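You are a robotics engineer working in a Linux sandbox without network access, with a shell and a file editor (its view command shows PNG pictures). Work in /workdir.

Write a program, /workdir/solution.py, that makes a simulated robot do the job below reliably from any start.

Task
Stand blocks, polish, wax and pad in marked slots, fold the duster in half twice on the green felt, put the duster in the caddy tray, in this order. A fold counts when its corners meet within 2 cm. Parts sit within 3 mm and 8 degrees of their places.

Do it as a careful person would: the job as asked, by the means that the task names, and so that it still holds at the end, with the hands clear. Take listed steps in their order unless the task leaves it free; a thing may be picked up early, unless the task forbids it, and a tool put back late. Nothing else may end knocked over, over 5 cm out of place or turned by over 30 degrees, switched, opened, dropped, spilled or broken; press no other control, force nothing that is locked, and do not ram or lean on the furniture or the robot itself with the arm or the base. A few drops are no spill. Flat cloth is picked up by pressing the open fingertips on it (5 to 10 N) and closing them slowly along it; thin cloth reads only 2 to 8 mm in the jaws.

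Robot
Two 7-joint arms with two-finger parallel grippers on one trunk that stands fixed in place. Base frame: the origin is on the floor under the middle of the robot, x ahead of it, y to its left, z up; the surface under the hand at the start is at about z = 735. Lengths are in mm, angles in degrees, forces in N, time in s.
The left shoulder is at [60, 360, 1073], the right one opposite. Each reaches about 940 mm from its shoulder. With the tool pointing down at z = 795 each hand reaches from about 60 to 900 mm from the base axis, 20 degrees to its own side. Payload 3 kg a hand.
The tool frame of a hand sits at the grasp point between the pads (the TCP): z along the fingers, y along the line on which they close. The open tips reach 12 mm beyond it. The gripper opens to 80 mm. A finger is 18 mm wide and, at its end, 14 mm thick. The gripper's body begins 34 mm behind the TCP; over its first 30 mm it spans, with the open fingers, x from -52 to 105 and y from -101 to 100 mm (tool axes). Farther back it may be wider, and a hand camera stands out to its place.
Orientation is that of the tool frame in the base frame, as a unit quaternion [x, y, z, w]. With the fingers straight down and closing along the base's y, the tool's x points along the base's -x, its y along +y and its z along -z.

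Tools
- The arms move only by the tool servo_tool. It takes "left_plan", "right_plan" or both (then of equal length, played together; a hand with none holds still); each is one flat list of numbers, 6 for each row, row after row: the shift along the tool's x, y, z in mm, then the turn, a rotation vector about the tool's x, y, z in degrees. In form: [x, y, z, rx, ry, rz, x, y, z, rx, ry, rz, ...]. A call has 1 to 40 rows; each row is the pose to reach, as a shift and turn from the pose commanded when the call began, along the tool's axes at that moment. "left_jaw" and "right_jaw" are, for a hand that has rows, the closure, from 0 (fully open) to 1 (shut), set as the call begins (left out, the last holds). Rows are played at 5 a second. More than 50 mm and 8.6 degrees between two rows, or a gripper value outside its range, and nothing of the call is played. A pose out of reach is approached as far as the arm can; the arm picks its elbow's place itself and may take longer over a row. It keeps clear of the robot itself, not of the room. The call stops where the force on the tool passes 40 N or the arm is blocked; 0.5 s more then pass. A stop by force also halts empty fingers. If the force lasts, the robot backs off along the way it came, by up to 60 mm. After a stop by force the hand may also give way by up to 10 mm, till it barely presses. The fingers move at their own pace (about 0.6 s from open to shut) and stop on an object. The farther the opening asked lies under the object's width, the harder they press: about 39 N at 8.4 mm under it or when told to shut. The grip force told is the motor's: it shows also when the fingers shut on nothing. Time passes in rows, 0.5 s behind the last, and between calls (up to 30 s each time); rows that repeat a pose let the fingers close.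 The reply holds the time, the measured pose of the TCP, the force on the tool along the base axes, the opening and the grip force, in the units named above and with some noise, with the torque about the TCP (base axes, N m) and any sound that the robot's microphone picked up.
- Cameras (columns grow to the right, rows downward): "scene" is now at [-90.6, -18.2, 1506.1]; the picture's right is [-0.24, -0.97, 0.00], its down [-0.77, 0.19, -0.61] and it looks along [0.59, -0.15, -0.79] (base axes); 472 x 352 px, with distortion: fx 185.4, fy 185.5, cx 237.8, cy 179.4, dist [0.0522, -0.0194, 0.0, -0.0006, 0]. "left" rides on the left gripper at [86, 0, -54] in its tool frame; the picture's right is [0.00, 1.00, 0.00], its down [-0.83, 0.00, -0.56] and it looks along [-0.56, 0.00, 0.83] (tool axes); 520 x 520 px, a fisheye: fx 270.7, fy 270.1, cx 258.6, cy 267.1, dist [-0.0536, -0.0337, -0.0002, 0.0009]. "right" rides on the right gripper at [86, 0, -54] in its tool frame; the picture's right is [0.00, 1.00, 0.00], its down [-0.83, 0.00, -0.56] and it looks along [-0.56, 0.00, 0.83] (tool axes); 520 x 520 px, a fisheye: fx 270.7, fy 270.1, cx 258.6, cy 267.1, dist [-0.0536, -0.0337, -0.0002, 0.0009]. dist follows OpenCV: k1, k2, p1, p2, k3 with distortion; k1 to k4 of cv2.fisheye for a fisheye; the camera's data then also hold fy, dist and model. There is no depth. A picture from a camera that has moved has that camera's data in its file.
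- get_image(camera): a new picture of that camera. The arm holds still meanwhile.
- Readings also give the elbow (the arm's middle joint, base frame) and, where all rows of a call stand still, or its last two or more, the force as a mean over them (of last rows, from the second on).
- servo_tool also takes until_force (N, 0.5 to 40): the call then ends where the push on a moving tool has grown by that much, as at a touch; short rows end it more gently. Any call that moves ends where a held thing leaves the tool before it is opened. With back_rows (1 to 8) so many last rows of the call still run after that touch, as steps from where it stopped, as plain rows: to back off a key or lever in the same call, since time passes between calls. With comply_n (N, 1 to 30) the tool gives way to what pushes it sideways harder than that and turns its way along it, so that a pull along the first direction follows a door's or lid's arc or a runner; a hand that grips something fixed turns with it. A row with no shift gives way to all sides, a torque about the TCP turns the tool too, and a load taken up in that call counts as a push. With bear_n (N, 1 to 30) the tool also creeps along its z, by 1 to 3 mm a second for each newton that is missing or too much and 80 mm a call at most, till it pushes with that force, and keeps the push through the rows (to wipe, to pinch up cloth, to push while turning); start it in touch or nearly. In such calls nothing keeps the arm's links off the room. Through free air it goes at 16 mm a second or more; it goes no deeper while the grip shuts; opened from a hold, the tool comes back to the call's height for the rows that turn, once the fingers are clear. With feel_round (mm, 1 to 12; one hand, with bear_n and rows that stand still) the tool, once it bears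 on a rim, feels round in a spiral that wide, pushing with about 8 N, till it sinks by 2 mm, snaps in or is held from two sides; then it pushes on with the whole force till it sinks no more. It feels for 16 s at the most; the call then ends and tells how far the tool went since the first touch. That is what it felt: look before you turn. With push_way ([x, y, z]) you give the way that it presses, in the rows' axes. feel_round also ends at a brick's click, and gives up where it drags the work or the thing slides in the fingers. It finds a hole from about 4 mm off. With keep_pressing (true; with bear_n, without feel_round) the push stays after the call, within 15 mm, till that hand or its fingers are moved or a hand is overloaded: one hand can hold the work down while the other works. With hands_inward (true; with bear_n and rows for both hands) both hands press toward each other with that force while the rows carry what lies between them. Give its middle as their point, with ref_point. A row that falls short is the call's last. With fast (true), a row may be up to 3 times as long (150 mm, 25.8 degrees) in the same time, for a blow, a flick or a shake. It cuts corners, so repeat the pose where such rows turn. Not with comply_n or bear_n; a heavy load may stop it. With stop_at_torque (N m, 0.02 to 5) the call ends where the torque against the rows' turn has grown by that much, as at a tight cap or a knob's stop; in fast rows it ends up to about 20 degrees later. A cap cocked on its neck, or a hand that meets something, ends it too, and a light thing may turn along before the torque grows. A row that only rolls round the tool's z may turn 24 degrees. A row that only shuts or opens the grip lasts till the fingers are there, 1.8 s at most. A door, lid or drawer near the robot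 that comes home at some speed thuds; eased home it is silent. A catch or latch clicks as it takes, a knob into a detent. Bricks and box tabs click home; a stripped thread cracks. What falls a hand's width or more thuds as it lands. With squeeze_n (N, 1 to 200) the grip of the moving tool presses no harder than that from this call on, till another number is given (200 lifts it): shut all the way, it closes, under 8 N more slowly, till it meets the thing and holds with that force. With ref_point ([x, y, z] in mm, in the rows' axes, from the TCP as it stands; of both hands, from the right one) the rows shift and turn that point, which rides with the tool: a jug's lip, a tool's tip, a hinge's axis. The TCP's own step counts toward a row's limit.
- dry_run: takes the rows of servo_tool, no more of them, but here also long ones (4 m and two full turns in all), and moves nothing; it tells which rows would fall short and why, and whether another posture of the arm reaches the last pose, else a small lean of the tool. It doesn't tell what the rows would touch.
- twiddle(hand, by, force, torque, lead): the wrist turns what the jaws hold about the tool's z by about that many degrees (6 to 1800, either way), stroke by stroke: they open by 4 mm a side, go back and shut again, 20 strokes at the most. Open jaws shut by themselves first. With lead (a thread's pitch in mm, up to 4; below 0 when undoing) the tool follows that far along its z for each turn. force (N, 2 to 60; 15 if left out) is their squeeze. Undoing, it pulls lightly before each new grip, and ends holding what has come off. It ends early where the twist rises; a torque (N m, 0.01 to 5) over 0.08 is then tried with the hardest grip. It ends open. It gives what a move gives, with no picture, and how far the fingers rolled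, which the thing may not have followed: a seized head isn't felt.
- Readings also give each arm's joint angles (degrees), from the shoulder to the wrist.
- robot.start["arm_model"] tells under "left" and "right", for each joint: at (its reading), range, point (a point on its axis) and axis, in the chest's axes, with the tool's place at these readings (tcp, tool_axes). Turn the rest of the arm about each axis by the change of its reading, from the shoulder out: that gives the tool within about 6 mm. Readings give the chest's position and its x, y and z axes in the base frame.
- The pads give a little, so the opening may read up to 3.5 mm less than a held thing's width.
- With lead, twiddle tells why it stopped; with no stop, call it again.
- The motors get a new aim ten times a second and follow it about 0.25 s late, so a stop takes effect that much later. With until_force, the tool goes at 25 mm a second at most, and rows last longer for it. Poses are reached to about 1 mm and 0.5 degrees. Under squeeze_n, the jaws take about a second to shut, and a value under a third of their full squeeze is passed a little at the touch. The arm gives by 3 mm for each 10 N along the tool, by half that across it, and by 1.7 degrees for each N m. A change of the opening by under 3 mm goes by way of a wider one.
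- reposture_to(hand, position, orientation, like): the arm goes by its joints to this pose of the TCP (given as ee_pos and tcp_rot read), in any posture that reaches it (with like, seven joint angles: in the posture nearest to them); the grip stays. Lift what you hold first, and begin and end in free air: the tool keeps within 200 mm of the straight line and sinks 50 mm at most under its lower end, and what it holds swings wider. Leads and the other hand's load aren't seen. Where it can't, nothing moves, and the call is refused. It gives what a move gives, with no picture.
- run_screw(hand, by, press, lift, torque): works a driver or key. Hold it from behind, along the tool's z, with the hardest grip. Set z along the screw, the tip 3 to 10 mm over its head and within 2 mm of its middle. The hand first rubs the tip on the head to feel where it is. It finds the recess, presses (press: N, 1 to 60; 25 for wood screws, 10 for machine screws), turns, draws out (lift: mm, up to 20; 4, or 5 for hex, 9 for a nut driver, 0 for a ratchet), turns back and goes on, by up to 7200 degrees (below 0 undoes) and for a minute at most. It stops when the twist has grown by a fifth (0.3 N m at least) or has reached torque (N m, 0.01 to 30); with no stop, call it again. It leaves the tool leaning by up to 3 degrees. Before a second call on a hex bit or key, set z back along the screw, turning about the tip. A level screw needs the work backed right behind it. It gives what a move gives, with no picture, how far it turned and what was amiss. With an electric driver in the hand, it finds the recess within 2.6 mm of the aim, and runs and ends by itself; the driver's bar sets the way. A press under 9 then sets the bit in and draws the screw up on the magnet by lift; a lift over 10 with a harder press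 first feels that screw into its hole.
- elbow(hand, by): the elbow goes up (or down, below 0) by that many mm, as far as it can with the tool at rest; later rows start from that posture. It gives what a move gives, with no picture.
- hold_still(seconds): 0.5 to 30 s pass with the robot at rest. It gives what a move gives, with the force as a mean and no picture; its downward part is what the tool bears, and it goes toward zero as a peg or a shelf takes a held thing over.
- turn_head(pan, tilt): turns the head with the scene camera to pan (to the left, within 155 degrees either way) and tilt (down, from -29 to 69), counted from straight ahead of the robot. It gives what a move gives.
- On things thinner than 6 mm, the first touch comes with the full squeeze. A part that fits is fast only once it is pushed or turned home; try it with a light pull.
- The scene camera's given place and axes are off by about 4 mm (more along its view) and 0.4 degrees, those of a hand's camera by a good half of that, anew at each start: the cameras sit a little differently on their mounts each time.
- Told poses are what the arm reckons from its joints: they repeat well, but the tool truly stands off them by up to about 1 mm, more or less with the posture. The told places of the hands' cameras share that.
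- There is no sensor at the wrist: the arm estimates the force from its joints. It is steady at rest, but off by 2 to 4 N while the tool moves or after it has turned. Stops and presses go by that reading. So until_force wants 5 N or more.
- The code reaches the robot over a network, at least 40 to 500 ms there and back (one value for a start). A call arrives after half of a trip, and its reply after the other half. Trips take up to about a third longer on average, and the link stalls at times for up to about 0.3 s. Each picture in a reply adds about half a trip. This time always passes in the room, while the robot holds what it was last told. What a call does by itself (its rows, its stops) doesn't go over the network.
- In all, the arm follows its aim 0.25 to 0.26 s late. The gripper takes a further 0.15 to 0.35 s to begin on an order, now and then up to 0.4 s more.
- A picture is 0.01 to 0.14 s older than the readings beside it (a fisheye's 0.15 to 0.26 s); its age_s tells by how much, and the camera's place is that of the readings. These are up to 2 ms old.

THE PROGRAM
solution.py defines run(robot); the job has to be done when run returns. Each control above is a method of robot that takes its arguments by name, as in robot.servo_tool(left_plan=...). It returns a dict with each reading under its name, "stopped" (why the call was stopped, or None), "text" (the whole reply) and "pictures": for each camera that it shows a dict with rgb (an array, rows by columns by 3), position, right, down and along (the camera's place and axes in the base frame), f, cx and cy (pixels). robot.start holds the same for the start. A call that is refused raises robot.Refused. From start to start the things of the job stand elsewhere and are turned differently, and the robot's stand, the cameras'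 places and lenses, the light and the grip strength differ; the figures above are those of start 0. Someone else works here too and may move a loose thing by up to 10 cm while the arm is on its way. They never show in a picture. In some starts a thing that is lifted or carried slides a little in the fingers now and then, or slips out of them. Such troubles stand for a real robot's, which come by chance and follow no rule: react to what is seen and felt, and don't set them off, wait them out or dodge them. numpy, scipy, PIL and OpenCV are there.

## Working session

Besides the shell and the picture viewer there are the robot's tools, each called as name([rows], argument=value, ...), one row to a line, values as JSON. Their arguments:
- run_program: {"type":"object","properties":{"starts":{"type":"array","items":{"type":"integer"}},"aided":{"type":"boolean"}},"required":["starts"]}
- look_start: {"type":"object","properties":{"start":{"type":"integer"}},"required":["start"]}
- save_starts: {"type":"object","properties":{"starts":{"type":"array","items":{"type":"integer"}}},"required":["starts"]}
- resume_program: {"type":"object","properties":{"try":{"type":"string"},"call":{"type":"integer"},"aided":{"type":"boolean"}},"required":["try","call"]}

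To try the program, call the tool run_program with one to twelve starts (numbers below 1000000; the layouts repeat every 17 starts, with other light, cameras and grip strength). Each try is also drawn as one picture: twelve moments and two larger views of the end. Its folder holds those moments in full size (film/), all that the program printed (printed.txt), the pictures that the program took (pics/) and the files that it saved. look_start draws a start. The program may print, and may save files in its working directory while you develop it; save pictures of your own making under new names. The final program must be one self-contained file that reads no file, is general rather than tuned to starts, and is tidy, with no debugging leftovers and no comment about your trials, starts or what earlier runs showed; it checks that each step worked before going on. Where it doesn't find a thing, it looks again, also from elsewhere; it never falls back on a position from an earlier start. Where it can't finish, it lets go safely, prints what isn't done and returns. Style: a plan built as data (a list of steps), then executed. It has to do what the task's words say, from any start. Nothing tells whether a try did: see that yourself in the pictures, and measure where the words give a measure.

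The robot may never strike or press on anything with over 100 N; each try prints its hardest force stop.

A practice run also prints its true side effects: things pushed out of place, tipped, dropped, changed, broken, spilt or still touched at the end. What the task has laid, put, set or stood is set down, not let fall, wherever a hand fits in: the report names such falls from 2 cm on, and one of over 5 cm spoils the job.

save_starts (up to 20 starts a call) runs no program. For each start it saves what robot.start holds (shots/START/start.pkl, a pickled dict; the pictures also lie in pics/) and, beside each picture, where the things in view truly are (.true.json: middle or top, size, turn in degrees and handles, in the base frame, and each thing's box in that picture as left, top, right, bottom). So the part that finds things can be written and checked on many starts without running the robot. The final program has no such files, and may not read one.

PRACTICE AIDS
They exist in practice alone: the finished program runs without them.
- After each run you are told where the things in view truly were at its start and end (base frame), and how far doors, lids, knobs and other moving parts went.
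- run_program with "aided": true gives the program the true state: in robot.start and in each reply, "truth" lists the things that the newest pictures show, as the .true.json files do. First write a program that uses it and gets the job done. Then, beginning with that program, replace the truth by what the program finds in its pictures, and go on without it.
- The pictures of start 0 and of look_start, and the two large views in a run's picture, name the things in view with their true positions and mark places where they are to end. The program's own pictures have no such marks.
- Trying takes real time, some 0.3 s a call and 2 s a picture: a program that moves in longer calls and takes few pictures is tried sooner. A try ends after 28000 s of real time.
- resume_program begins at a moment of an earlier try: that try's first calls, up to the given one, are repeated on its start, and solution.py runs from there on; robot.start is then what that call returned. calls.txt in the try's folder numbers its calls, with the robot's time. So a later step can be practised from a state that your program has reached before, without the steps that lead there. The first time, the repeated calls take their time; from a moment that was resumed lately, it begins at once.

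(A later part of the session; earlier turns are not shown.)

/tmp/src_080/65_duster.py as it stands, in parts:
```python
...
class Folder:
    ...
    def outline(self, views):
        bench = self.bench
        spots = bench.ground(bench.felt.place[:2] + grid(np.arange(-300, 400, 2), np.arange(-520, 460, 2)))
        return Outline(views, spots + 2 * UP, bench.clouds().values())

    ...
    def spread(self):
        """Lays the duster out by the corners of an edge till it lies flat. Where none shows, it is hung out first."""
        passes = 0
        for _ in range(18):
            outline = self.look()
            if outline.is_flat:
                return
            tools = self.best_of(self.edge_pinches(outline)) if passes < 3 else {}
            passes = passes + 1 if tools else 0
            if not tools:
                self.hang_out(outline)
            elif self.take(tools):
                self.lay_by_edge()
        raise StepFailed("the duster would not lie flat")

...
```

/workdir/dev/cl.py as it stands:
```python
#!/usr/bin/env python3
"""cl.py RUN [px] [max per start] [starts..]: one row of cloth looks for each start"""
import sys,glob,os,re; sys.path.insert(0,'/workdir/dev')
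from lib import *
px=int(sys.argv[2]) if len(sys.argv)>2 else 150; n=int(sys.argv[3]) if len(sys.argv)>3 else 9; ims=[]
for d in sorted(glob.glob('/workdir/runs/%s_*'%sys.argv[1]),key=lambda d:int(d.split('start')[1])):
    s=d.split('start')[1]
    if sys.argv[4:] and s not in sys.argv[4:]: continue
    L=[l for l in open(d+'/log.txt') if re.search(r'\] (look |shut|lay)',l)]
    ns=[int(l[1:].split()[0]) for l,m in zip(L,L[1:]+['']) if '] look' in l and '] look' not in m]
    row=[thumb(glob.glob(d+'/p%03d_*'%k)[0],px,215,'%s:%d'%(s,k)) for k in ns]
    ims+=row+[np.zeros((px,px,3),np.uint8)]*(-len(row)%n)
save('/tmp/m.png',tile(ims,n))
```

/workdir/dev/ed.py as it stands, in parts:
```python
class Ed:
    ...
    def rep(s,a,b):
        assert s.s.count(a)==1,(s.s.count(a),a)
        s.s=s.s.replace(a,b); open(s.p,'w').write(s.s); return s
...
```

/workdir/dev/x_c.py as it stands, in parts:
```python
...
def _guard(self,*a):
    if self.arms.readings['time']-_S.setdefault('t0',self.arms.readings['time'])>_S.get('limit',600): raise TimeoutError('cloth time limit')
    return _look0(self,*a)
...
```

View /tmp/m.png

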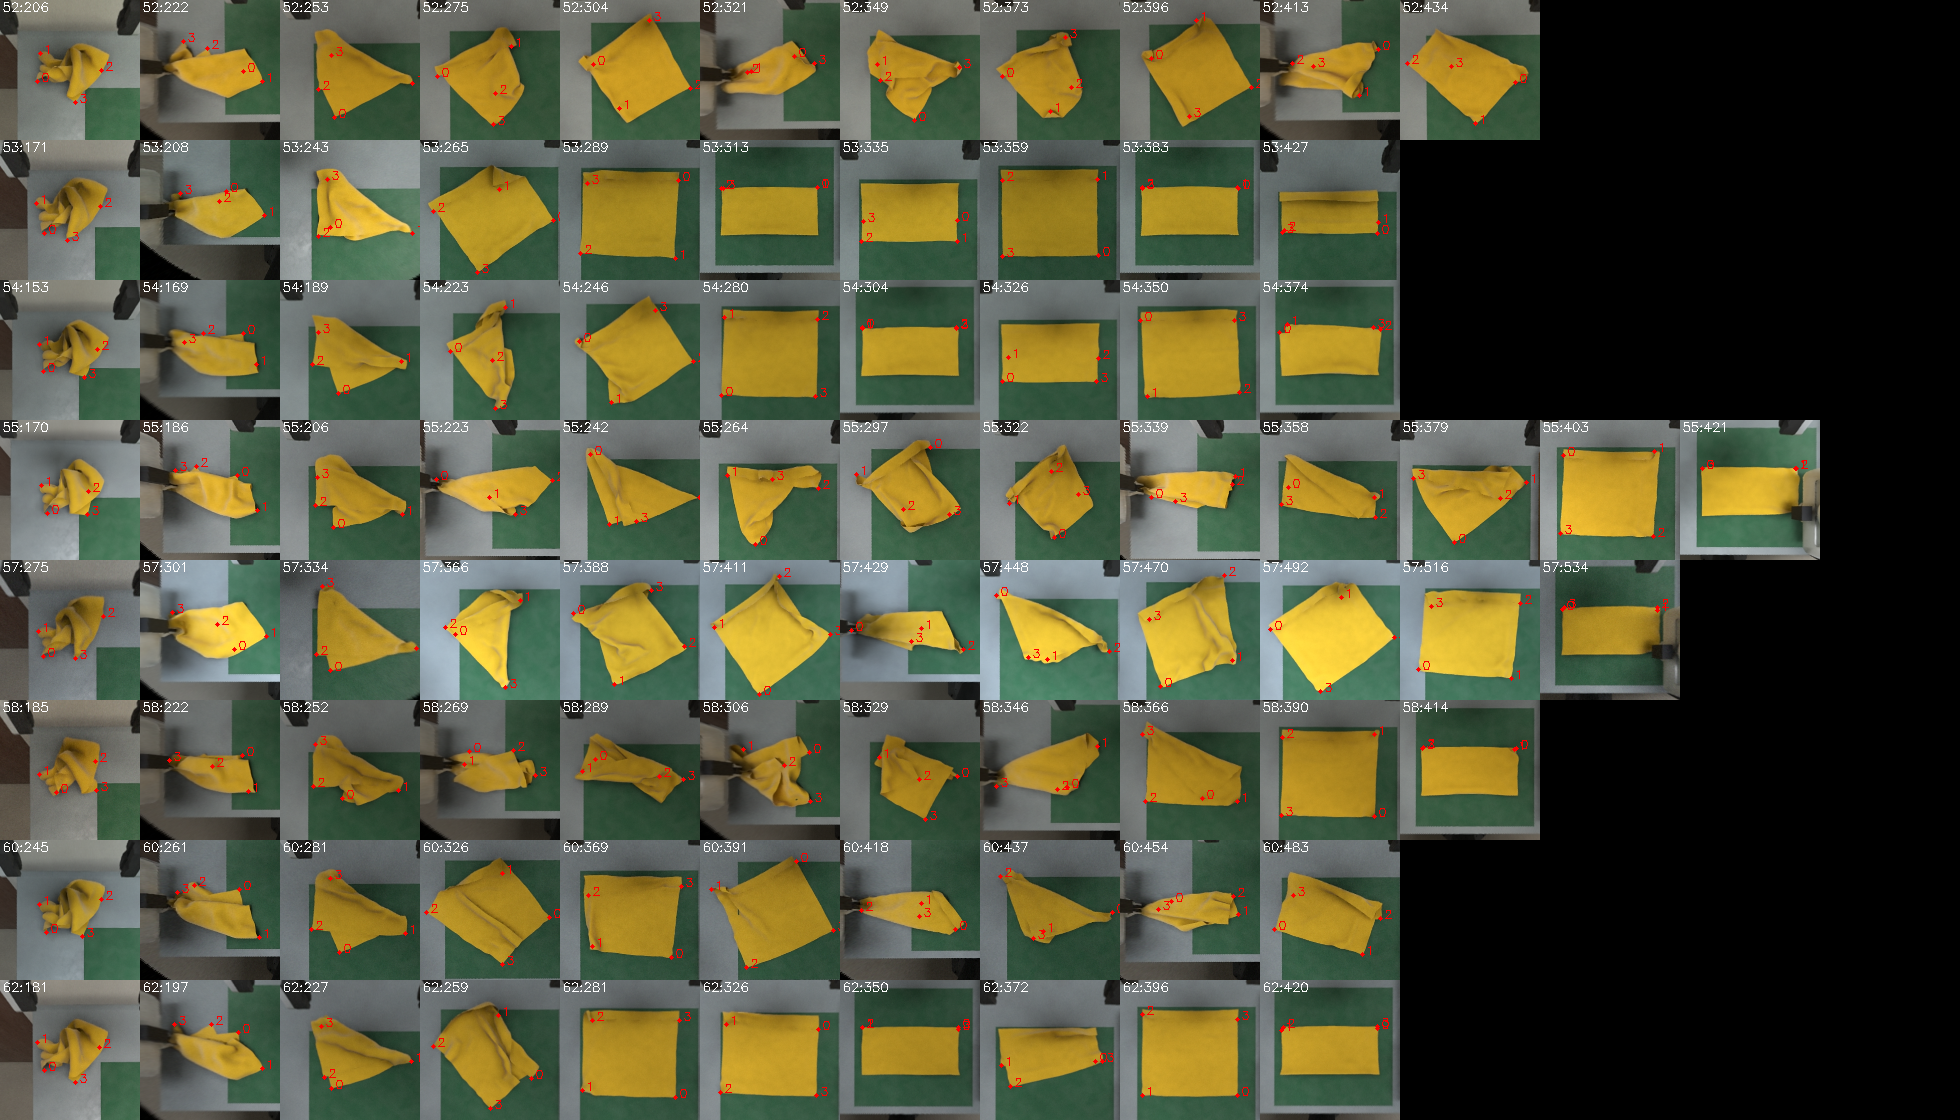

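```bash
cd /workdir/dev; cat ed.py tail.py; python3 - <<'E'
from ed import Ed
e=Ed('src/65_duster.py')
e.rep("if passes < 3 else {}","if passes < (6 if outline.share > 0.65 else 3) else {}")
E
sed -i "s/_S.get('limit',600)/_S.get('limit',800)/" x_c.py; grep -n "passes <" src/65_duster.py; ./mk.sh dbg.py x_c.py; python3 mock.py 1 2>&1 | tail -5
```

```text
class Ed:
    def __init__(s,p): s.p='/workdir/dev/'+p; s.s=open(s.p).read()
    def rep(s,a,b):
        assert s.s.count(a)==1,(s.s.count(a),a)
        s.s=s.s.replace(a,b); open(s.p,'w').write(s.s); return s
    def cut(s,a,b,new):
        i=s.s.index(a); j=s.s.index(b,i) if b else len(s.s)
        s.s=s.s[:i]+new+s.s[j:]; open(s.p,'w').write(s.s); return s
_run = run
def run(robot):
    import traceback
    try: _run(robot)
    except Exception as e:
        _log(traceback.format_exc()); print('CRASH', repr(e)[:200], traceback.extract_tb(e.__traceback__)[-1][1:3])
51:            tools = self.best_of(self.edge_pinches(outline)) if passes < (6 if outline.share > 0.65 else 3) else {}
2287 lines
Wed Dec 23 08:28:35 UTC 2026
ok spread the duster on the felt
ok fold the duster in half
failed fold the duster in half again the corners of the second fold do not meet
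failed put the duster in the tray the duster has come unfolded
```

run_program(starts=[52,53,54,56,57,59,60,61,62,63], aided=true)

```text
start 52: the program ran to its end; ended at 1198 s after 574 calls; force stops 11, the hardest at 40 N; side effects: none; picture: runs/082_start52/film.png
truly, at the start (base frame, mm): purple sanding block middle [453.0, 259.0, 765.0], turned 79.0 degrees; red sanding block middle [464.0, 142.0, 765.0], turned 8.0 degrees; orange sanding block middle [413.0, -77.0, 767.0], turned -95.0 degrees; green sanding block middle [396.0, 45.0, 767.0], turned -146.0 degrees; blue sanding block middle [422.0, -21.0, 767.0], turned 113.0 degrees; polish bottle middle [375.0, 228.0, 782.0], turned 15.0 degrees; wax tin middle [539.0, 147.0, 762.0], turned 169.0 degrees; buffing pad middle [395.0, 139.0, 773.0], turned -69.0 degrees; duster middle [753.0, 128.0, 753.0], its own corners [[717.0, 229.0, 738.0], [801.0, 218.0, 747.0], [753.0, 29.0, 736.0], [654.0, 111.0, 736.0]], 25% lying open; green felt top [514.0, -106.0, 737.0], turned 90.0 degrees; caddy tray top [626.0, -436.0, 741.0], turned -90.0 degrees; finishing caddy middle [542.0, -436.0, 752.0], turned -90.0 degrees; door lever middle [922.0, 462.0, 1021.0], turned to -0.0 degrees (shut 0.0, open 40.0)
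truly, at the end (base frame, mm): purple sanding block middle [393.0, -342.0, 773.0], turned 90.0 degrees; red sanding block middle [392.0, -389.0, 773.0], turned -90.0 degrees; orange sanding block middle [392.0, -435.0, 773.0], turned -89.0 degrees; green sanding block middle [392.0, -482.0, 773.0], turned 90.0 degrees; blue sanding block middle [393.0, -530.0, 773.0], turned 90.0 degrees; polish bottle middle [472.0, -358.0, 790.0], turned 14.0 degrees; wax tin middle [471.0, -436.0, 770.0], turned 169.0 degrees; buffing pad middle [471.0, -515.0, 781.0], turned -81.0 degrees; duster middle [608.0, -42.0, 744.0], its own corners [[470.0, -58.0, 738.0], [526.0, -188.0, 738.0], [537.0, 62.0, 738.0], [680.0, 84.0, 739.0]], 46% lying open; green felt top [514.0, -106.0, 737.0], turned 90.0 degrees; caddy tray top [626.0, -436.0, 741.0], turned -90.0 degrees; finishing caddy middle [542.0, -436.0, 752.0], turned -90.0 degrees
truly, parts that move: door lever turns from 0 (shut) to 40 (open) degrees: -0 at the start, -0 to -0 on the way, -0 at the end
Failed to fold the duster in half again: the corners of the second fold do not meet.
CRASH TimeoutError('cloth time limit') (2259, '_guard')

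start 53: the program ran to its end; ended at 721 s after 338 calls; force stops 0; side effects: none; picture: runs/082_start53/film.png
truly, at the start (base frame, mm): purple sanding block middle [501.0, -39.0, 767.0], turned -116.0 degrees; red sanding block middle [495.0, 107.0, 765.0], turned 143.0 degrees; orange sanding block middle [694.0, -54.0, 767.0], turned -133.0 degrees; green sanding block middle [432.0, 131.0, 765.0], turned -3.0 degrees; blue sanding block middle [377.0, 137.0, 765.0], turned -162.0 degrees; polish bottle middle [534.0, 186.0, 782.0], turned -176.0 degrees; wax tin middle [466.0, 273.0, 762.0], turned -158.0 degrees; buffing pad middle [555.0, 26.0, 775.0], turned -104.0 degrees; duster middle [803.0, 161.0, 752.0], its own corners [[732.0, 242.0, 736.0], [822.0, 262.0, 744.0], [817.0, 65.0, 736.0], [710.0, 168.0, 741.0]], 28% lying open; green felt top [564.0, -106.0, 737.0], turned 90.0 degrees; caddy tray top [676.0, -436.0, 741.0], turned -90.0 degrees; finishing caddy middle [592.0, -436.0, 752.0], turned -90.0 degrees
truly, at the end (base frame, mm): purple sanding block middle [441.0, -342.0, 773.0], turned -90.0 degrees; red sanding block middle [442.0, -389.0, 773.0], turned 90.0 degrees; orange sanding block middle [442.0, -436.0, 773.0], turned -90.0 degrees; green sanding block middle [442.0, -483.0, 773.0], turned -90.0 degrees; blue sanding block middle [442.0, -530.0, 773.0], turned -90.0 degrees; polish bottle middle [521.0, -358.0, 790.0], turned -176.0 degrees; wax tin middle [522.0, -436.0, 770.0], turned -158.0 degrees; buffing pad middle [521.0, -514.0, 781.0], turned -104.0 degrees; duster middle [674.0, -435.0, 744.0], its own corners [[736.0, -362.0, 749.0], [733.0, -361.0, 745.0], [742.0, -363.0, 746.0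], [741.0, -365.0, 742.0]], 26% lying open; green felt top [564.0, -106.0, 737.0], turned 90.0 degrees; caddy tray top [676.0, -436.0, 741.0], turned -90.0 degrees; finishing caddy middle [592.0, -436.0, 752.0], turned -90.0 degrees; blue work t-shirt middle [529.0, -849.0, 785.0], its own corners (two of the hem, then the upper outer ends) [[486.0, -947.0, 741.0], [505.0, -915.0, 740.0], [569.0, -945.0, 769.0], [554.0, -945.0, 743.0]], the middle of its top edge [551.0, -790.0, 818.0], 12% lying open; washing basket middle [535.0, -845.0, 777.0], turned 180.0 degrees

start 54: the program ran to its end; ended at 1252 s after 520 calls; force stops 2, the hardest at 40 N; side effects: none; picture: runs/082_start54/film.png
truly, at the start (base frame, mm): purple sanding block middle [643.0, -58.0, 767.0], turned 175.0 degrees; red sanding block middle [353.0, 168.0, 765.0], turned 54.0 degrees; orange sanding block middle [430.0, 109.0, 765.0], turned 38.0 degrees; green sanding block middle [441.0, 188.0, 765.0], turned -105.0 degrees; blue sanding block middle [364.0, 78.0, 765.0], turned 165.0 degrees; polish bottle middle [544.0, 196.0, 782.0], turned 39.0 degrees; wax tin middle [499.0, 101.0, 762.0], turned 86.0 degrees; buffing pad middle [536.0, -92.0, 775.0], turned 122.0 degrees; duster middle [754.0, 56.0, 752.0], its own corners [[688.0, 139.0, 739.0], [772.0, 150.0, 736.0], [756.0, -31.0, 736.0], [670.0, 10.0, 738.0]], 26% lying open; green felt top [514.0, -156.0, 737.0], turned 90.0 degrees; caddy tray top [626.0, -486.0, 741.0], turned -90.0 degrees; finishing caddy middle [542.0, -486.0, 752.0], turned -90.0 degrees
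truly, at the end (base frame, mm): purple sanding block middle [392.0, -392.0, 773.0], turned 90.0 degrees; red sanding block middle [392.0, -439.0, 773.0], turned 90.0 degrees; orange sanding block middle [393.0, -486.0, 773.0], turned 90.0 degrees; green sanding block middle [392.0, -532.0, 773.0], turned -90.0 degrees; blue sanding block middle [392.0, -580.0, 773.0], turned 90.0 degrees; polish bottle middle [472.0, -409.0, 790.0], turned 40.0 degrees; wax tin middle [471.0, -487.0, 770.0], turned 87.0 degrees; buffing pad middle [471.0, -564.0, 781.0], turned 123.0 degrees; duster middle [630.0, -86.0, 747.0], its own corners [[551.0, 17.0, 753.0], [567.0, -246.0, 738.0], [607.0, -48.0, 758.0], [669.0, 19.0, 761.0]], 42% lying open; green felt top [514.0, -156.0, 737.0], turned 90.0 degrees; caddy tray top [626.0, -486.0, 741.0], turned -90.0 degrees; finishing caddy middle [542.0, -486.0, 752.0], turned -90.0 degrees
truly, parts that move: door lever turns from 0 (shut) to 40 (open) degrees: -0 at the start, -0 to -0 on the way, -0 at the end
CRASH TimeoutError('cloth time limit') (2259, '_guard')

start 56: the program ran to its end; ended at 633 s after 325 calls; force stops 0; side effects: fk pad on the floor; picture: runs/082_start56/film.png
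truly, at the start (base frame, mm): purple sanding block middle [350.0, 288.0, 765.0], turned 142.0 degrees; red sanding block middle [363.0, 6.0, 767.0], turned -132.0 degrees; orange sanding block middle [386.0, 96.0, 767.0], turned -68.0 degrees; green sanding block middle [445.0, 261.0, 765.0], turned -101.0 degrees; blue sanding block middle [362.0, 212.0, 765.0], turned -18.0 degrees; polish bottle middle [569.0, 281.0, 782.0], turned -148.0 degrees; wax tin middle [550.0, 202.0, 762.0], turned 34.0 degrees; buffing pad middle [416.0, 202.0, 773.0], turned -87.0 degrees; duster middle [731.0, 172.0, 750.0], its own corners [[668.0, 201.0, 736.0], [706.0, 272.0, 741.0], [779.0, 92.0, 736.0], [670.0, 134.0, 736.0]], 26% lying open; green felt top [514.0, -56.0, 737.0], turned 90.0 degrees; caddy tray top [626.0, -386.0, 741.0], turned -90.0 degrees; door lever middle [922.0, 511.0, 1021.0], turned to -0.0 degrees (shut 0.0, open 40.0); finishing caddy middle [542.0, -386.0, 752.0], turned -90.0 degrees
truly, at the end (base frame, mm): purple sanding block middle [391.0, -292.0, 773.0], turned 90.0 degrees; red sanding block middle [392.0, -339.0, 773.0], turned -90.0 degrees; orange sanding block middle [391.0, -386.0, 773.0], turned -90.0 degrees; green sanding block middle [392.0, -433.0, 773.0], turned -90.0 degrees; blue sanding block middle [393.0, -480.0, 773.0], turned -90.0 degrees; polish bottle middle [470.0, -309.0, 790.0], turned -147.0 degrees; wax tin middle [471.0, -387.0, 770.0], turned 33.0 degrees; duster middle [731.0, 172.0, 750.0], its own corners [[668.0, 201.0, 736.0], [706.0, 272.0, 741.0], [779.0, 92.0, 736.0], [670.0, 134.0, 736.0]], 26% lying open; green felt top [514.0, -56.0, 737.0], turned 90.0 degrees; caddy tray top [626.0, -386.0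, 741.0], turned -90.0 degrees; finishing caddy middle [542.0, -386.0, 752.0], turned -90.0 degrees; blue work t-shirt middle [479.0, -799.0, 785.0], its own corners (two of the hem, then the upper outer ends) [[436.0, -897.0, 741.0], [455.0, -865.0, 740.0], [519.0, -895.0, 769.0], [504.0, -895.0, 743.0]], the middle of its top edge [501.0, -740.0, 818.0], 12% lying open; washing basket middle [485.0, -795.0, 777.0], turned 180.0 degrees
truly, parts that move: door lever turns from 0 (shut) to 40 (open) degrees: -0 at the start, -0 to -0 on the way, -0 at the end
Failed to stand the pad in its slot: the pad is nowhere to be seen.
Failed to stand the pad in its slot: the pad is nowhere to be seen.
Failed to stand the pad in its slot: the pad is nowhere to be seen.
Failed to stand the pad in its slot: the pad is nowhere to be seen.
Failed to stand the pad in its slot: the pad is nowhere to be seen.
Failed to stand the pad in its slot: the pad is nowhere to be seen.
Failed to stand the pad in its slot: the pad is nowhere to be seen.
Not done: stand the pad in its slot.
Not done: spread the duster on the felt.
Not done: fold the duster in half.
Not done: fold the duster in half again.
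Not done: put the duster in the tray.

start 57: the program ran to its end; ended at 1272 s after 581 calls; force stops 15, the hardest at 40 N; side effects: none; picture: runs/082_start57/film.png
truly, at the start (base frame, mm): purple sanding block middle [469.0, 210.0, 765.0], turned -27.0 degrees; red sanding block middle [333.0, 209.0, 765.0], turned -158.0 degrees; orange sanding block middle [507.0, 52.0, 767.0], turned 106.0 degrees; green sanding block middle [577.0, 293.0, 765.0], turned 170.0 degrees; blue sanding block middle [464.0, -14.0, 767.0], turned -150.0 degrees; polish bottle middle [513.0, 300.0, 782.0], turned -78.0 degrees; wax tin middle [579.0, 198.0, 762.0], turned -159.0 degrees; buffing pad middle [408.0, 298.0, 773.0], turned 161.0 degrees; duster middle [750.0, 211.0, 751.0], its own corners [[669.0, 294.0, 736.0], [746.0, 308.0, 741.0], [794.0, 108.0, 736.0], [662.0, 193.0, 741.0]], 26% lying open; green felt top [514.0, -56.0, 737.0], turned 90.0 degrees; caddy tray top [626.0, -386.0, 741.0], turned -90.0 degrees; door lever middle [922.0, 512.0, 1021.0], turned to -0.0 degrees (shut 0.0, open 40.0); finishing caddy middle [542.0, -386.0, 752.0], turned -90.0 degrees
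truly, at the end (base frame, mm): purple sanding block middle [392.0, -291.0, 773.0], turned -89.0 degrees; red sanding block middle [392.0, -339.0, 773.0], turned 90.0 degrees; orange sanding block middle [392.0, -386.0, 773.0], turned 90.0 degrees; green sanding block middle [392.0, -432.0, 773.0], turned 90.0 degrees; blue sanding block middle [392.0, -480.0, 773.0], turned -90.0 degrees; polish bottle middle [472.0, -308.0, 790.0], turned -77.0 degrees; wax tin middle [471.0, -385.0, 770.0], turned -158.0 degrees; buffing pad middle [471.0, -465.0, 781.0], turned 162.0 degrees; duster middle [464.0, 159.0, 749.0], its own corners [[555.0, 72.0, 738.0], [451.0, 224.0, 736.0], [369.0, 291.0, 743.0], [435.0, 30.0, 738.0]], 37% lying open; green felt top [514.0, -56.0, 737.0], turned 90.0 degrees; caddy tray top [626.0, -386.0, 741.0], turned -90.0 degrees
truly, parts that move: door lever turns from 0 (shut) to 40 (open) degrees: -0 at the start, -0 to -0 on the way, -0 at the end
CRASH TimeoutError('cloth time limit') (2259, '_guard')

start 59: the program ran to its end; ended at 1145 s after 540 calls; force stops 0; side effects: none; picture: runs/082_start59/film.png
truly, at the start (base frame, mm): purple sanding block middle [515.0, 131.0, 765.0], turned 112.0 degrees; red sanding block middle [372.0, 80.0, 765.0], turned 175.0 degrees; orange sanding block middle [437.0, 70.0, 765.0], turned -103.0 degrees; green sanding block middle [461.0, -35.0, 767.0], turned 120.0 degrees; blue sanding block middle [668.0, -35.0, 767.0], turned -112.0 degrees; polish bottle middle [662.0, 186.0, 782.0], turned -52.0 degrees; wax tin middle [626.0, 94.0, 762.0], turned 32.0 degrees; buffing pad middle [567.0, -64.0, 775.0], turned 69.0 degrees; duster middle [772.0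, 54.0, 752.0], its own corners [[701.0, 139.0, 745.0], [786.0, 149.0, 736.0], [788.0, -40.0, 736.0], [682.0, 38.0, 736.0]], 26% lying open; green felt top [564.0, -156.0, 737.0], turned 90.0 degrees; caddy tray top [676.0, -486.0, 741.0], turned -90.0 degrees; finishing caddy middle [592.0, -486.0, 752.0], turned -90.0 degrees
truly, at the end (base frame, mm): purple sanding block middle [443.0, -392.0, 773.0], turned 90.0 degrees; red sanding block middle [441.0, -439.0, 773.0], turned 90.0 degrees; orange sanding block middle [442.0, -486.0, 773.0], turned -90.0 degrees; green sanding block middle [442.0, -533.0, 773.0], turned 90.0 degrees; blue sanding block middle [442.0, -580.0, 773.0], turned -90.0 degrees; polish bottle middle [521.0, -408.0, 790.0], turned -53.0 degrees; wax tin middle [521.0, -486.0, 770.0], turned 33.0 degrees; buffing pad middle [521.0, -565.0, 781.0], turned 69.0 degrees; duster middle [638.0, -106.0, 743.0], its own corners [[541.0, -35.0, 738.0], [734.0, 30.0, 736.0], [506.0, -67.0, 748.0], [607.0, -289.0, 755.0]], 47% lying open; green felt top [564.0, -156.0, 737.0], turned 90.0 degrees; caddy tray top [676.0, -486.0, 741.0], turned -90.0 degrees; finishing caddy middle [592.0, -486.0, 752.0], turned -90.0 degrees
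Failed to fold the duster in half again: the corners of the second fold do not meet.
CRASH TimeoutError('cloth time limit') (2259, '_guard')

start 60: the program ran to its end; ended at 1015 s after 447 calls; force stops 0; side effects: none; picture: runs/082_start60/film.png
truly, at the start (base frame, mm): purple sanding block middle [393.0, 41.0, 767.0], turned 11.0 degrees; red sanding block middle [567.0, 193.0, 765.0], turned 150.0 degrees; orange sanding block middle [454.0, 271.0, 765.0], turned -173.0 degrees; green sanding block middle [417.0, 148.0, 765.0], turned -68.0 degrees; blue sanding block middle [352.0, 112.0, 767.0], turned 22.0 degrees; polish bottle middle [589.0, 264.0, 782.0], turned -179.0 degrees; wax tin middle [555.0, 14.0, 764.0], turned -127.0 degrees; buffing pad middle [342.0, 267.0, 773.0], turned -147.0 degrees; duster middle [753.0, 173.0, 750.0], its own corners [[685.0, 246.0, 736.0], [768.0, 266.0, 741.0], [788.0, 73.0, 736.0], [672.0, 134.0, 737.0]], 26% lying open; green felt top [514.0, -56.0, 737.0], turned 90.0 degrees; caddy tray top [626.0, -386.0, 741.0], turned -90.0 degrees; finishing caddy middle [542.0, -386.0, 752.0], turned -90.0 degrees; door lever middle [922.0, 512.0, 1021.0], turned to -0.0 degrees (shut 0.0, open 40.0)
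truly, at the end (base frame, mm): purple sanding block middle [392.0, -291.0, 773.0], turned -90.0 degrees; red sanding block middle [392.0, -339.0, 773.0], turned 90.0 degrees; orange sanding block middle [392.0, -387.0, 773.0], turned 90.0 degrees; green sanding block middle [392.0, -433.0, 773.0], turned -90.0 degrees; blue sanding block middle [392.0, -480.0, 773.0], turned -90.0 degrees; polish bottle middle [471.0, -308.0, 790.0], turned -179.0 degrees; wax tin middle [471.0, -387.0, 770.0], turned -126.0 degrees; buffing pad middle [471.0, -465.0, 781.0], turned -148.0 degrees; duster middle [624.0, -386.0, 744.0], its own corners [[695.0, -314.0, 742.0], [689.0, -313.0, 742.0], [687.0, -311.0, 742.0], [679.0, -311.0, 742.0]], 26% lying open; green felt top [514.0, -56.0, 737.0], turned 90.0 degrees; caddy tray top [626.0, -386.0, 741.0], turned -90.0 degrees; finishing caddy middle [542.0, -386.0, 752.0], turned -90.0 degrees; blue work t-shirt middle [479.0, -798.0, 785.0], its own corners (two of the hem, then the upper outer ends) [[436.0, -897.0, 741.0], [455.0, -865.0, 740.0], [519.0, -895.0, 769.0], [505.0, -895.0, 743.0]], the middle of its top edge [501.0, -740.0, 818.0], 12% lying open; washing basket middle [485.0, -795.0, 777.0], turned -180.0 degrees
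truly, parts that move: door lever turns from 0 (shut) to 40 (open) degrees: -0 at the start, -0 to -0 on the way, -0 at the end
Failed to fold the duster in half: the corners of the first fold do not meet.

start 61: the program ran to its end; ended at 1111 s after 560 calls; force stops 40, the hardest at 40 N; side effects: none; picture: runs/082_start61/film.png
truly, at the start (base frame, mm): purple sanding block middle [474.0, 218.0, 765.0], turned -129.0 degrees; red sanding block middle [305.0, 164.0, 765.0], turned 21.0 degrees; orange sanding block middle [409.0, 230.0, 765.0], turned -162.0 degrees; green sanding block middle [359.0, 227.0, 765.0], turned 18.0 degrees; blue sanding block middle [398.0, 36.0, 767.0], turned -60.0 degrees; polish bottle middle [376.0, 149.0, 782.0], turned 29.0 degrees; wax tin middle [452.0, 148.0, 762.0], turned 79.0 degrees; buffing pad middle [557.0, -80.0, 775.0], turned 86.0 degrees; duster middle [687.0, 145.0, 752.0], its own corners [[641.0, 222.0, 737.0], [730.0, 231.0, 743.0], [677.0, 57.0, 736.0], [599.0, 133.0, 736.0]], 25% lying open; green felt top [464.0, -106.0, 737.0], turned 90.0 degrees; caddy tray top [576.0, -436.0, 741.0], turned -90.0 degrees; finishing caddy middle [492.0, -436.0, 752.0], turned -90.0 degrees
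truly, at the end (base frame, mm): purple sanding block middle [343.0, -342.0, 773.0], turned -90.0 degrees; red sanding block middle [342.0, -388.0, 773.0], turned -89.0 degrees; orange sanding block middle [342.0, -435.0, 773.0], turned -90.0 degrees; green sanding block middle [341.0, -483.0, 773.0], turned -90.0 degrees; blue sanding block middle [343.0, -529.0, 773.0], turned -90.0 degrees; polish bottle middle [422.0, -358.0, 790.0], turned 32.0 degrees; wax tin middle [421.0, -436.0, 770.0], turned 80.0 degrees; buffing pad middle [421.0, -513.0, 781.0], turned 87.0 degrees; duster middle [578.0, -436.0, 744.0], its own corners [[646.0, -366.0, 744.0], [641.0, -368.0, 744.0], [646.0, -366.0, 743.0], [648.0, -367.0, 743.0]], 24% lying open; green felt top [464.0, -106.0, 737.0], turned 90.0 degrees; caddy tray top [576.0, -436.0, 741.0], turned -90.0 degrees; finishing caddy middle [492.0, -436.0, 752.0], turned -90.0 degrees; blue work t-shirt middle [429.0, -848.0, 785.0], its own corners (two of the hem, then the upper outer ends) [[386.0, -947.0, 741.0], [405.0, -915.0, 740.0], [469.0, -945.0, 769.0], [455.0, -945.0, 743.0]], the middle of its top edge [451.0, -790.0, 818.0], 12% lying open; washing basket middle [435.0, -845.0, 777.0], turned -180.0 degrees
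Failed to fold the duster in half: the hands did not keep hold of the duster.

start 62: the program ran to its end; ended at 1240 s after 528 calls; force stops 18, the hardest at 40 N; side effects: none; picture: runs/082_start62/film.png
truly, at the start (base frame, mm): purple sanding block middle [378.0, 11.0, 767.0], turned 9.0 degrees; red sanding block middle [509.0, 240.0, 765.0], turned -142.0 degrees; orange sanding block middle [416.0, 278.0, 765.0], turned 173.0 degrees; green sanding block middle [484.0, 55.0, 767.0], turned 94.0 degrees; blue sanding block middle [489.0, 173.0, 765.0], turned -102.0 degrees; polish bottle middle [570.0, 246.0, 782.0], turned -79.0 degrees; wax tin middle [401.0, 190.0, 762.0], turned 154.0 degrees; buffing pad middle [311.0, 202.0, 773.0], turned -74.0 degrees; duster middle [684.0, 223.0, 752.0], its own corners [[621.0, 304.0, 736.0], [705.0, 322.0, 746.0], [693.0, 132.0, 736.0], [584.0, 206.0, 736.0]], 26% lying open; green felt top [464.0, -56.0, 737.0], turned 90.0 degrees; caddy tray top [576.0, -386.0, 741.0], turned -90.0 degrees; finishing caddy middle [492.0, -386.0, 752.0], turned -90.0 degrees
truly, at the end (base frame, mm): purple sanding block middle [342.0, -292.0, 773.0], turned -90.0 degrees; red sanding block middle [342.0, -340.0, 773.0], turned -90.0 degrees; orange sanding block middle [342.0, -386.0, 773.0], turned 90.0 degrees; green sanding block middle [342.0, -433.0, 773.0], turned 90.0 degrees; blue sanding block middle [342.0, -480.0, 773.0], turned 91.0 degrees; polish bottle middle [421.0, -309.0, 790.0], turned -79.0 degrees; wax tin middle [421.0, -386.0, 770.0], turned 138.0 degrees; buffing pad middle [421.0, -465.0, 781.0], turned -77.0 degrees; duster middle [518.0, -50.0, 739.0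], its own corners [[608.0, 103.0, 749.0], [614.0, -176.0, 751.0], [382.0, -206.0, 738.0], [370.0, 87.0, 745.0]], 90% lying open; green felt top [464.0, -56.0, 737.0], turned 90.0 degrees; caddy tray top [576.0, -386.0, 741.0], turned -90.0 degrees; finishing caddy middle [492.0, -386.0, 752.0], turned -90.0 degrees
Failed to fold the duster in half again: the corners of the second fold do not meet.
CRASH TimeoutError('cloth time limit') (2259, '_guard')

start 63: the program ran to its end; ended at 748 s after 371 calls; force stops 19, the hardest at 40 N; side effects: none; picture: runs/082_start63/film.png
truly, at the start (base frame, mm): purple sanding block middle [583.0, -57.0, 767.0], turned 124.0 degrees; red sanding block middle [527.0, 90.0, 765.0], turned 53.0 degrees; orange sanding block middle [281.0, 64.0, 765.0], turned -139.0 degrees; green sanding block middle [306.0, -72.0, 767.0], turned -172.0 degrees; blue sanding block middle [435.0, 172.0, 765.0], turned -121.0 degrees; polish bottle middle [527.0, -121.0, 784.0], turned -158.0 degrees; wax tin middle [399.0, 98.0, 762.0], turned -66.0 degrees; buffing pad middle [349.0, -4.0, 775.0], turned -73.0 degrees; duster middle [718.0, 95.0, 751.0], its own corners [[634.0, 149.0, 744.0], [710.0, 194.0, 738.0], [763.0, 4.0, 736.0], [652.0, 46.0, 737.0]], 28% lying open; green felt top [464.0, -156.0, 737.0], turned 90.0 degrees; caddy tray top [576.0, -486.0, 741.0], turned -90.0 degrees; finishing caddy middle [492.0, -486.0, 752.0], turned -90.0 degrees; door lever middle [872.0, 412.0, 1021.0], turned to -0.0 degrees (shut 0.0, open 40.0)
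truly, at the end (base frame, mm): purple sanding block middle [343.0, -392.0, 773.0], turned 91.0 degrees; red sanding block middle [343.0, -439.0, 773.0], turned 90.0 degrees; orange sanding block middle [343.0, -485.0, 773.0], turned 91.0 degrees; green sanding block middle [343.0, -533.0, 773.0], turned 90.0 degrees; blue sanding block middle [342.0, -580.0, 773.0], turned -90.0 degrees; polish bottle middle [420.0, -408.0, 790.0], turned -170.0 degrees; wax tin middle [421.0, -486.0, 770.0], turned -69.0 degrees; buffing pad middle [421.0, -564.0, 781.0], turned -74.0 degrees; duster middle [579.0, -486.0, 744.0], its own corners [[651.0, -420.0, 742.0], [646.0, -416.0, 742.0], [647.0, -413.0, 745.0], [641.0, -418.0, 746.0]], 25% lying open; green felt top [464.0, -156.0, 737.0], turned 90.0 degrees; caddy tray top [576.0, -486.0, 741.0], turned -90.0 degrees; finishing caddy middle [492.0, -486.0, 752.0], turned -90.0 degrees; blue work t-shirt middle [429.0, -898.0, 785.0], its own corners (two of the hem, then the upper outer ends) [[386.0, -997.0, 741.0], [405.0, -965.0, 740.0], [469.0, -995.0, 769.0], [455.0, -995.0, 743.0]], the middle of its top edge [451.0, -840.0, 818.0], 12% lying open; washing basket middle [435.0, -895.0, 777.0], turned -180.0 degrees
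truly, parts that move: door lever turns from 0 (shut) to 40 (open) degrees: -0 at the start, -0 to -0 on the way, -0 at the end
```

```bash
cd /workdir/dev; ./sm.py 082 | sed -E 's/(FORCE@[0-9]+ )(FORCE@[0-9]+ )+/\1.. /g' | cut -c1-700; ./cl.py 082 130 15
```

```text
082_start52 1198s w2878: PARTS@187(332s) j7.5 slip@211 j2.6 j0.0 j2.0 j1.8/2.0 t205 j2.0/2.0 t218 FORCE@299 j2.0/2.0 t176 j1.7/2.0 t236 FORCE@342 .. j2.3/2.0 t196 j2.0/2.0 t189 j2.0 j2.0 j1.8/2.0 t235 FORCE@448 .. j1.8/0.0 FORCE@456 .. j2.0 t214 FLAT@476 j2.0/2.0 F1@496<288 300 22 5 284 296|273 134 305 144 > !@502  the corners of the second fold do not meet.<11 20 22 16 16 18|150 150 165 133 > j0.0 j2.0 j1.8 j2.1 CRASH@574 !@574 CRASH TimeoutError('cloth time limit') (2259, '_gu<85 101 122 229 262 140|226 137 281 66 >
082_start53 718s w1498: PARTS@156(314s) j3.0 j0.0 j8.0 slip@206 j2.3 j1.9/1.9 t174 meet@235 j1.9/1.9 t219 j1.9/1.9 t228 FLAT@287 j1.9/1.9 F1@307<6 299 293 295 289 4|276 130 301 149 > F2@313<9 12 13 17 17 6|149 151 147 142 > j2.7 TRAY@337<5 6 9 9 9 4|148 150 148 150 >
082_start54 1252s w2987: PARTS@160(329s) j2.4 j2.2 j1.9/2.2 t166 FORCE@229 .. j0.0/1.9 j9.5 j2.2 t231 j1.9/1.9 t204 j6.5/1.9 j3.2 t231 j1.9/1.9 t227 j1.9/1.9 t247 j1.9 j1.6 j2.4/1.9 t176 j2.7/1.9 t178 j2.2 j5.9 j2.4 j1.9 CRASH@520 !@520 CRASH TimeoutError('cloth time limit') (2259, '_gu<181 75 202 78 259 106|269 202 96 93 >
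082_start56 631s w737: slip@174 stop@175 !@197  the pad is nowhere to be seen.<|> !@218  the pad is nowhere to be seen.<|> !@239  the pad is nowhere to be seen.<|> !@260  the pad is nowhere to be seen.<|> !@281  the pad is nowhere to be seen.<|> !@302  the pad is nowhere to be seen.<|> !@323  the pad is nowhere to be seen.<|> !@324  stand the pad in its slot.<|> !@324  spread the duster on the felt.<|> !@324  fold the duster in half.<|> !@324  fold the duster in half again.<|> !@324  put the duster in the tray.<|>
082_start57 1272s w2728: slip@78 PARTS@220(425s) j5.3 j2.6 j0.0 j1.7 j2.0/2.0 t191 j2.0/2.0 t232 j2.0/2.6 t208 j2.0/2.0 t229 j2.0/2.0 t176 FORCE@398 .. j0.0/2.0 FORCE@407 .. j0.0 FORCE@417 .. j0.0 j2.0 j1.7 j2.0/2.0 t205 j2.3/2.0 t210 j6.3/2.0 j6.3 j3.0 t149 j2.0 meet@574 CRASH@581 !@581 CRASH TimeoutError('cloth time limit') (2259, '_gu<185 288 105 127 195 270|273 118 249 100 >
082_start59 1145s w2829: PARTS@171(308s) j2.0 j1.9 j0.0/1.9 j0.0 j2.2 t170 meet@248 j7.1/1.9 j2.2 t167 meet@282 j2.8/1.9 t163 meet@306 j1.9 j3.1 j0.0/1.9 j1.8 t240 FLAT@387 j1.9/1.9 F1@407<292 296 5 9 283 287|271 134 297 148 > !@413  the corners of the second fold do not meet.<41 29 12 34 15 10|146 150 152 126 > j2.3 j2.2 j1.9/2.2 t197 meet@466 j3.0/1.9 t221 j1.9 j0.0 j1.7 CRASH@540 !@540 CRASH TimeoutError('cloth time limit') (2259, '_gu<192 17 191 119 308 126|267 157 122 283 >
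082_start60 1011s w2301: PARTS@168(344s) j4.9 j1.9 j1.5/2.3 t164 j1.9/1.9 t225 j1.9 j1.9 j0.0/2.3 j1.9 t189 FLAT@326 j1.9/1.9 !@346  the corners of the first fold do not meet.<18 306 288 260 242 51|267 122 307 142 > j1.9/2.3 t247 j1.9/1.9 t222 FLAT@396 j1.9/1.9 F1@416<10 293 291 292 290 2|271 139 297 146 > F2@422<7 8 9 16 14 8|150 153 136 147 > j2.3 TRAY@446<6 8 2 16 10 8|148 153 146 148 >
082_start61 1109s w2429: slip@129 PARTS@192(360s) j1.8 j1.8 j1.8/1.8 t194 j1.6/1.8 t249 j1.8 j1.8 j8.1/1.8 j2.1 t177 j1.6/1.8 t231 FORCE@372 .. j1.6/0.0 FORCE@382 .. j0.0 FORCE@391 .. j0.0 FORCE@408 .. j1.6/0.0 FORCE@416 .. j0.0 FORCE@426 .. j1.8 t207 FLAT@447 FORCE@453 .. j0.0/1.8 FORCE@462 .. j0.0 FORCE@472 .. j0.0 !@480  the hands did not keep hold of the duster.<201 343 280 264 330 195|295 250 295 237 > FORCE@488 .. j1.8/1.8 t244 FLAT@507 j1.8/1.8 F1@527<10 302 293 297 288 5|279 130 303 146 > F2@535<6 2 8 17 21 19|155 152 148 132 > j2.1 TRAY@559<5 1 5 2 7 2|150 153 149 145 >
082_start62 1240s w2590: slip@162 PARTS@206(432s) j2.7 j1.4 j1.4/2.2 t164 meet@264 j1.8/1.6 t228 FORCE@298 j2.0/1.8 t231 FLAT@316 j1.8/1.8 F1@336<12 294 287 293 286 1|282 130 295 149 > !@344  the corners of the second fold do not meet.<10 37 45 36 43 3|151 152 137 150 > j2.2 j1.8 j1.8 j0.0 j1.8 j1.6/1.8 t182 j1.8/1.6 t224 FORCE@476 .. j1.6/0.0 FORCE@485 .. j0.0 FORCE@495 .. j0.0 FORCE@511 .. j1.8/1.8 t231 CRASH@528 !@528 CRASH TimeoutError('cloth time limit') (2259, '_gu<279 365 221 221 354 289|287 248 303 250 >
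082_start63 746s w1432: PARTS@186(353s) j1.8 j1.8 j1.8/2.5 t167 meet@243 FORCE@257 .. j1.4/1.8 t224 FORCE@280 .. j0.0/0.0 FORCE@289 .. j0.0/0.0 FORCE@299 .. j1.8/1.8 t241 FLAT@320 j1.8/1.8 F1@340<10 299 293 294 288 5|279 133 294 141 > F2@346<13 19 7 20 11 14|150 153 153 137 > j2.2 TRAY@370<6 8 4 10 6 7|148 152 154 146 >
```

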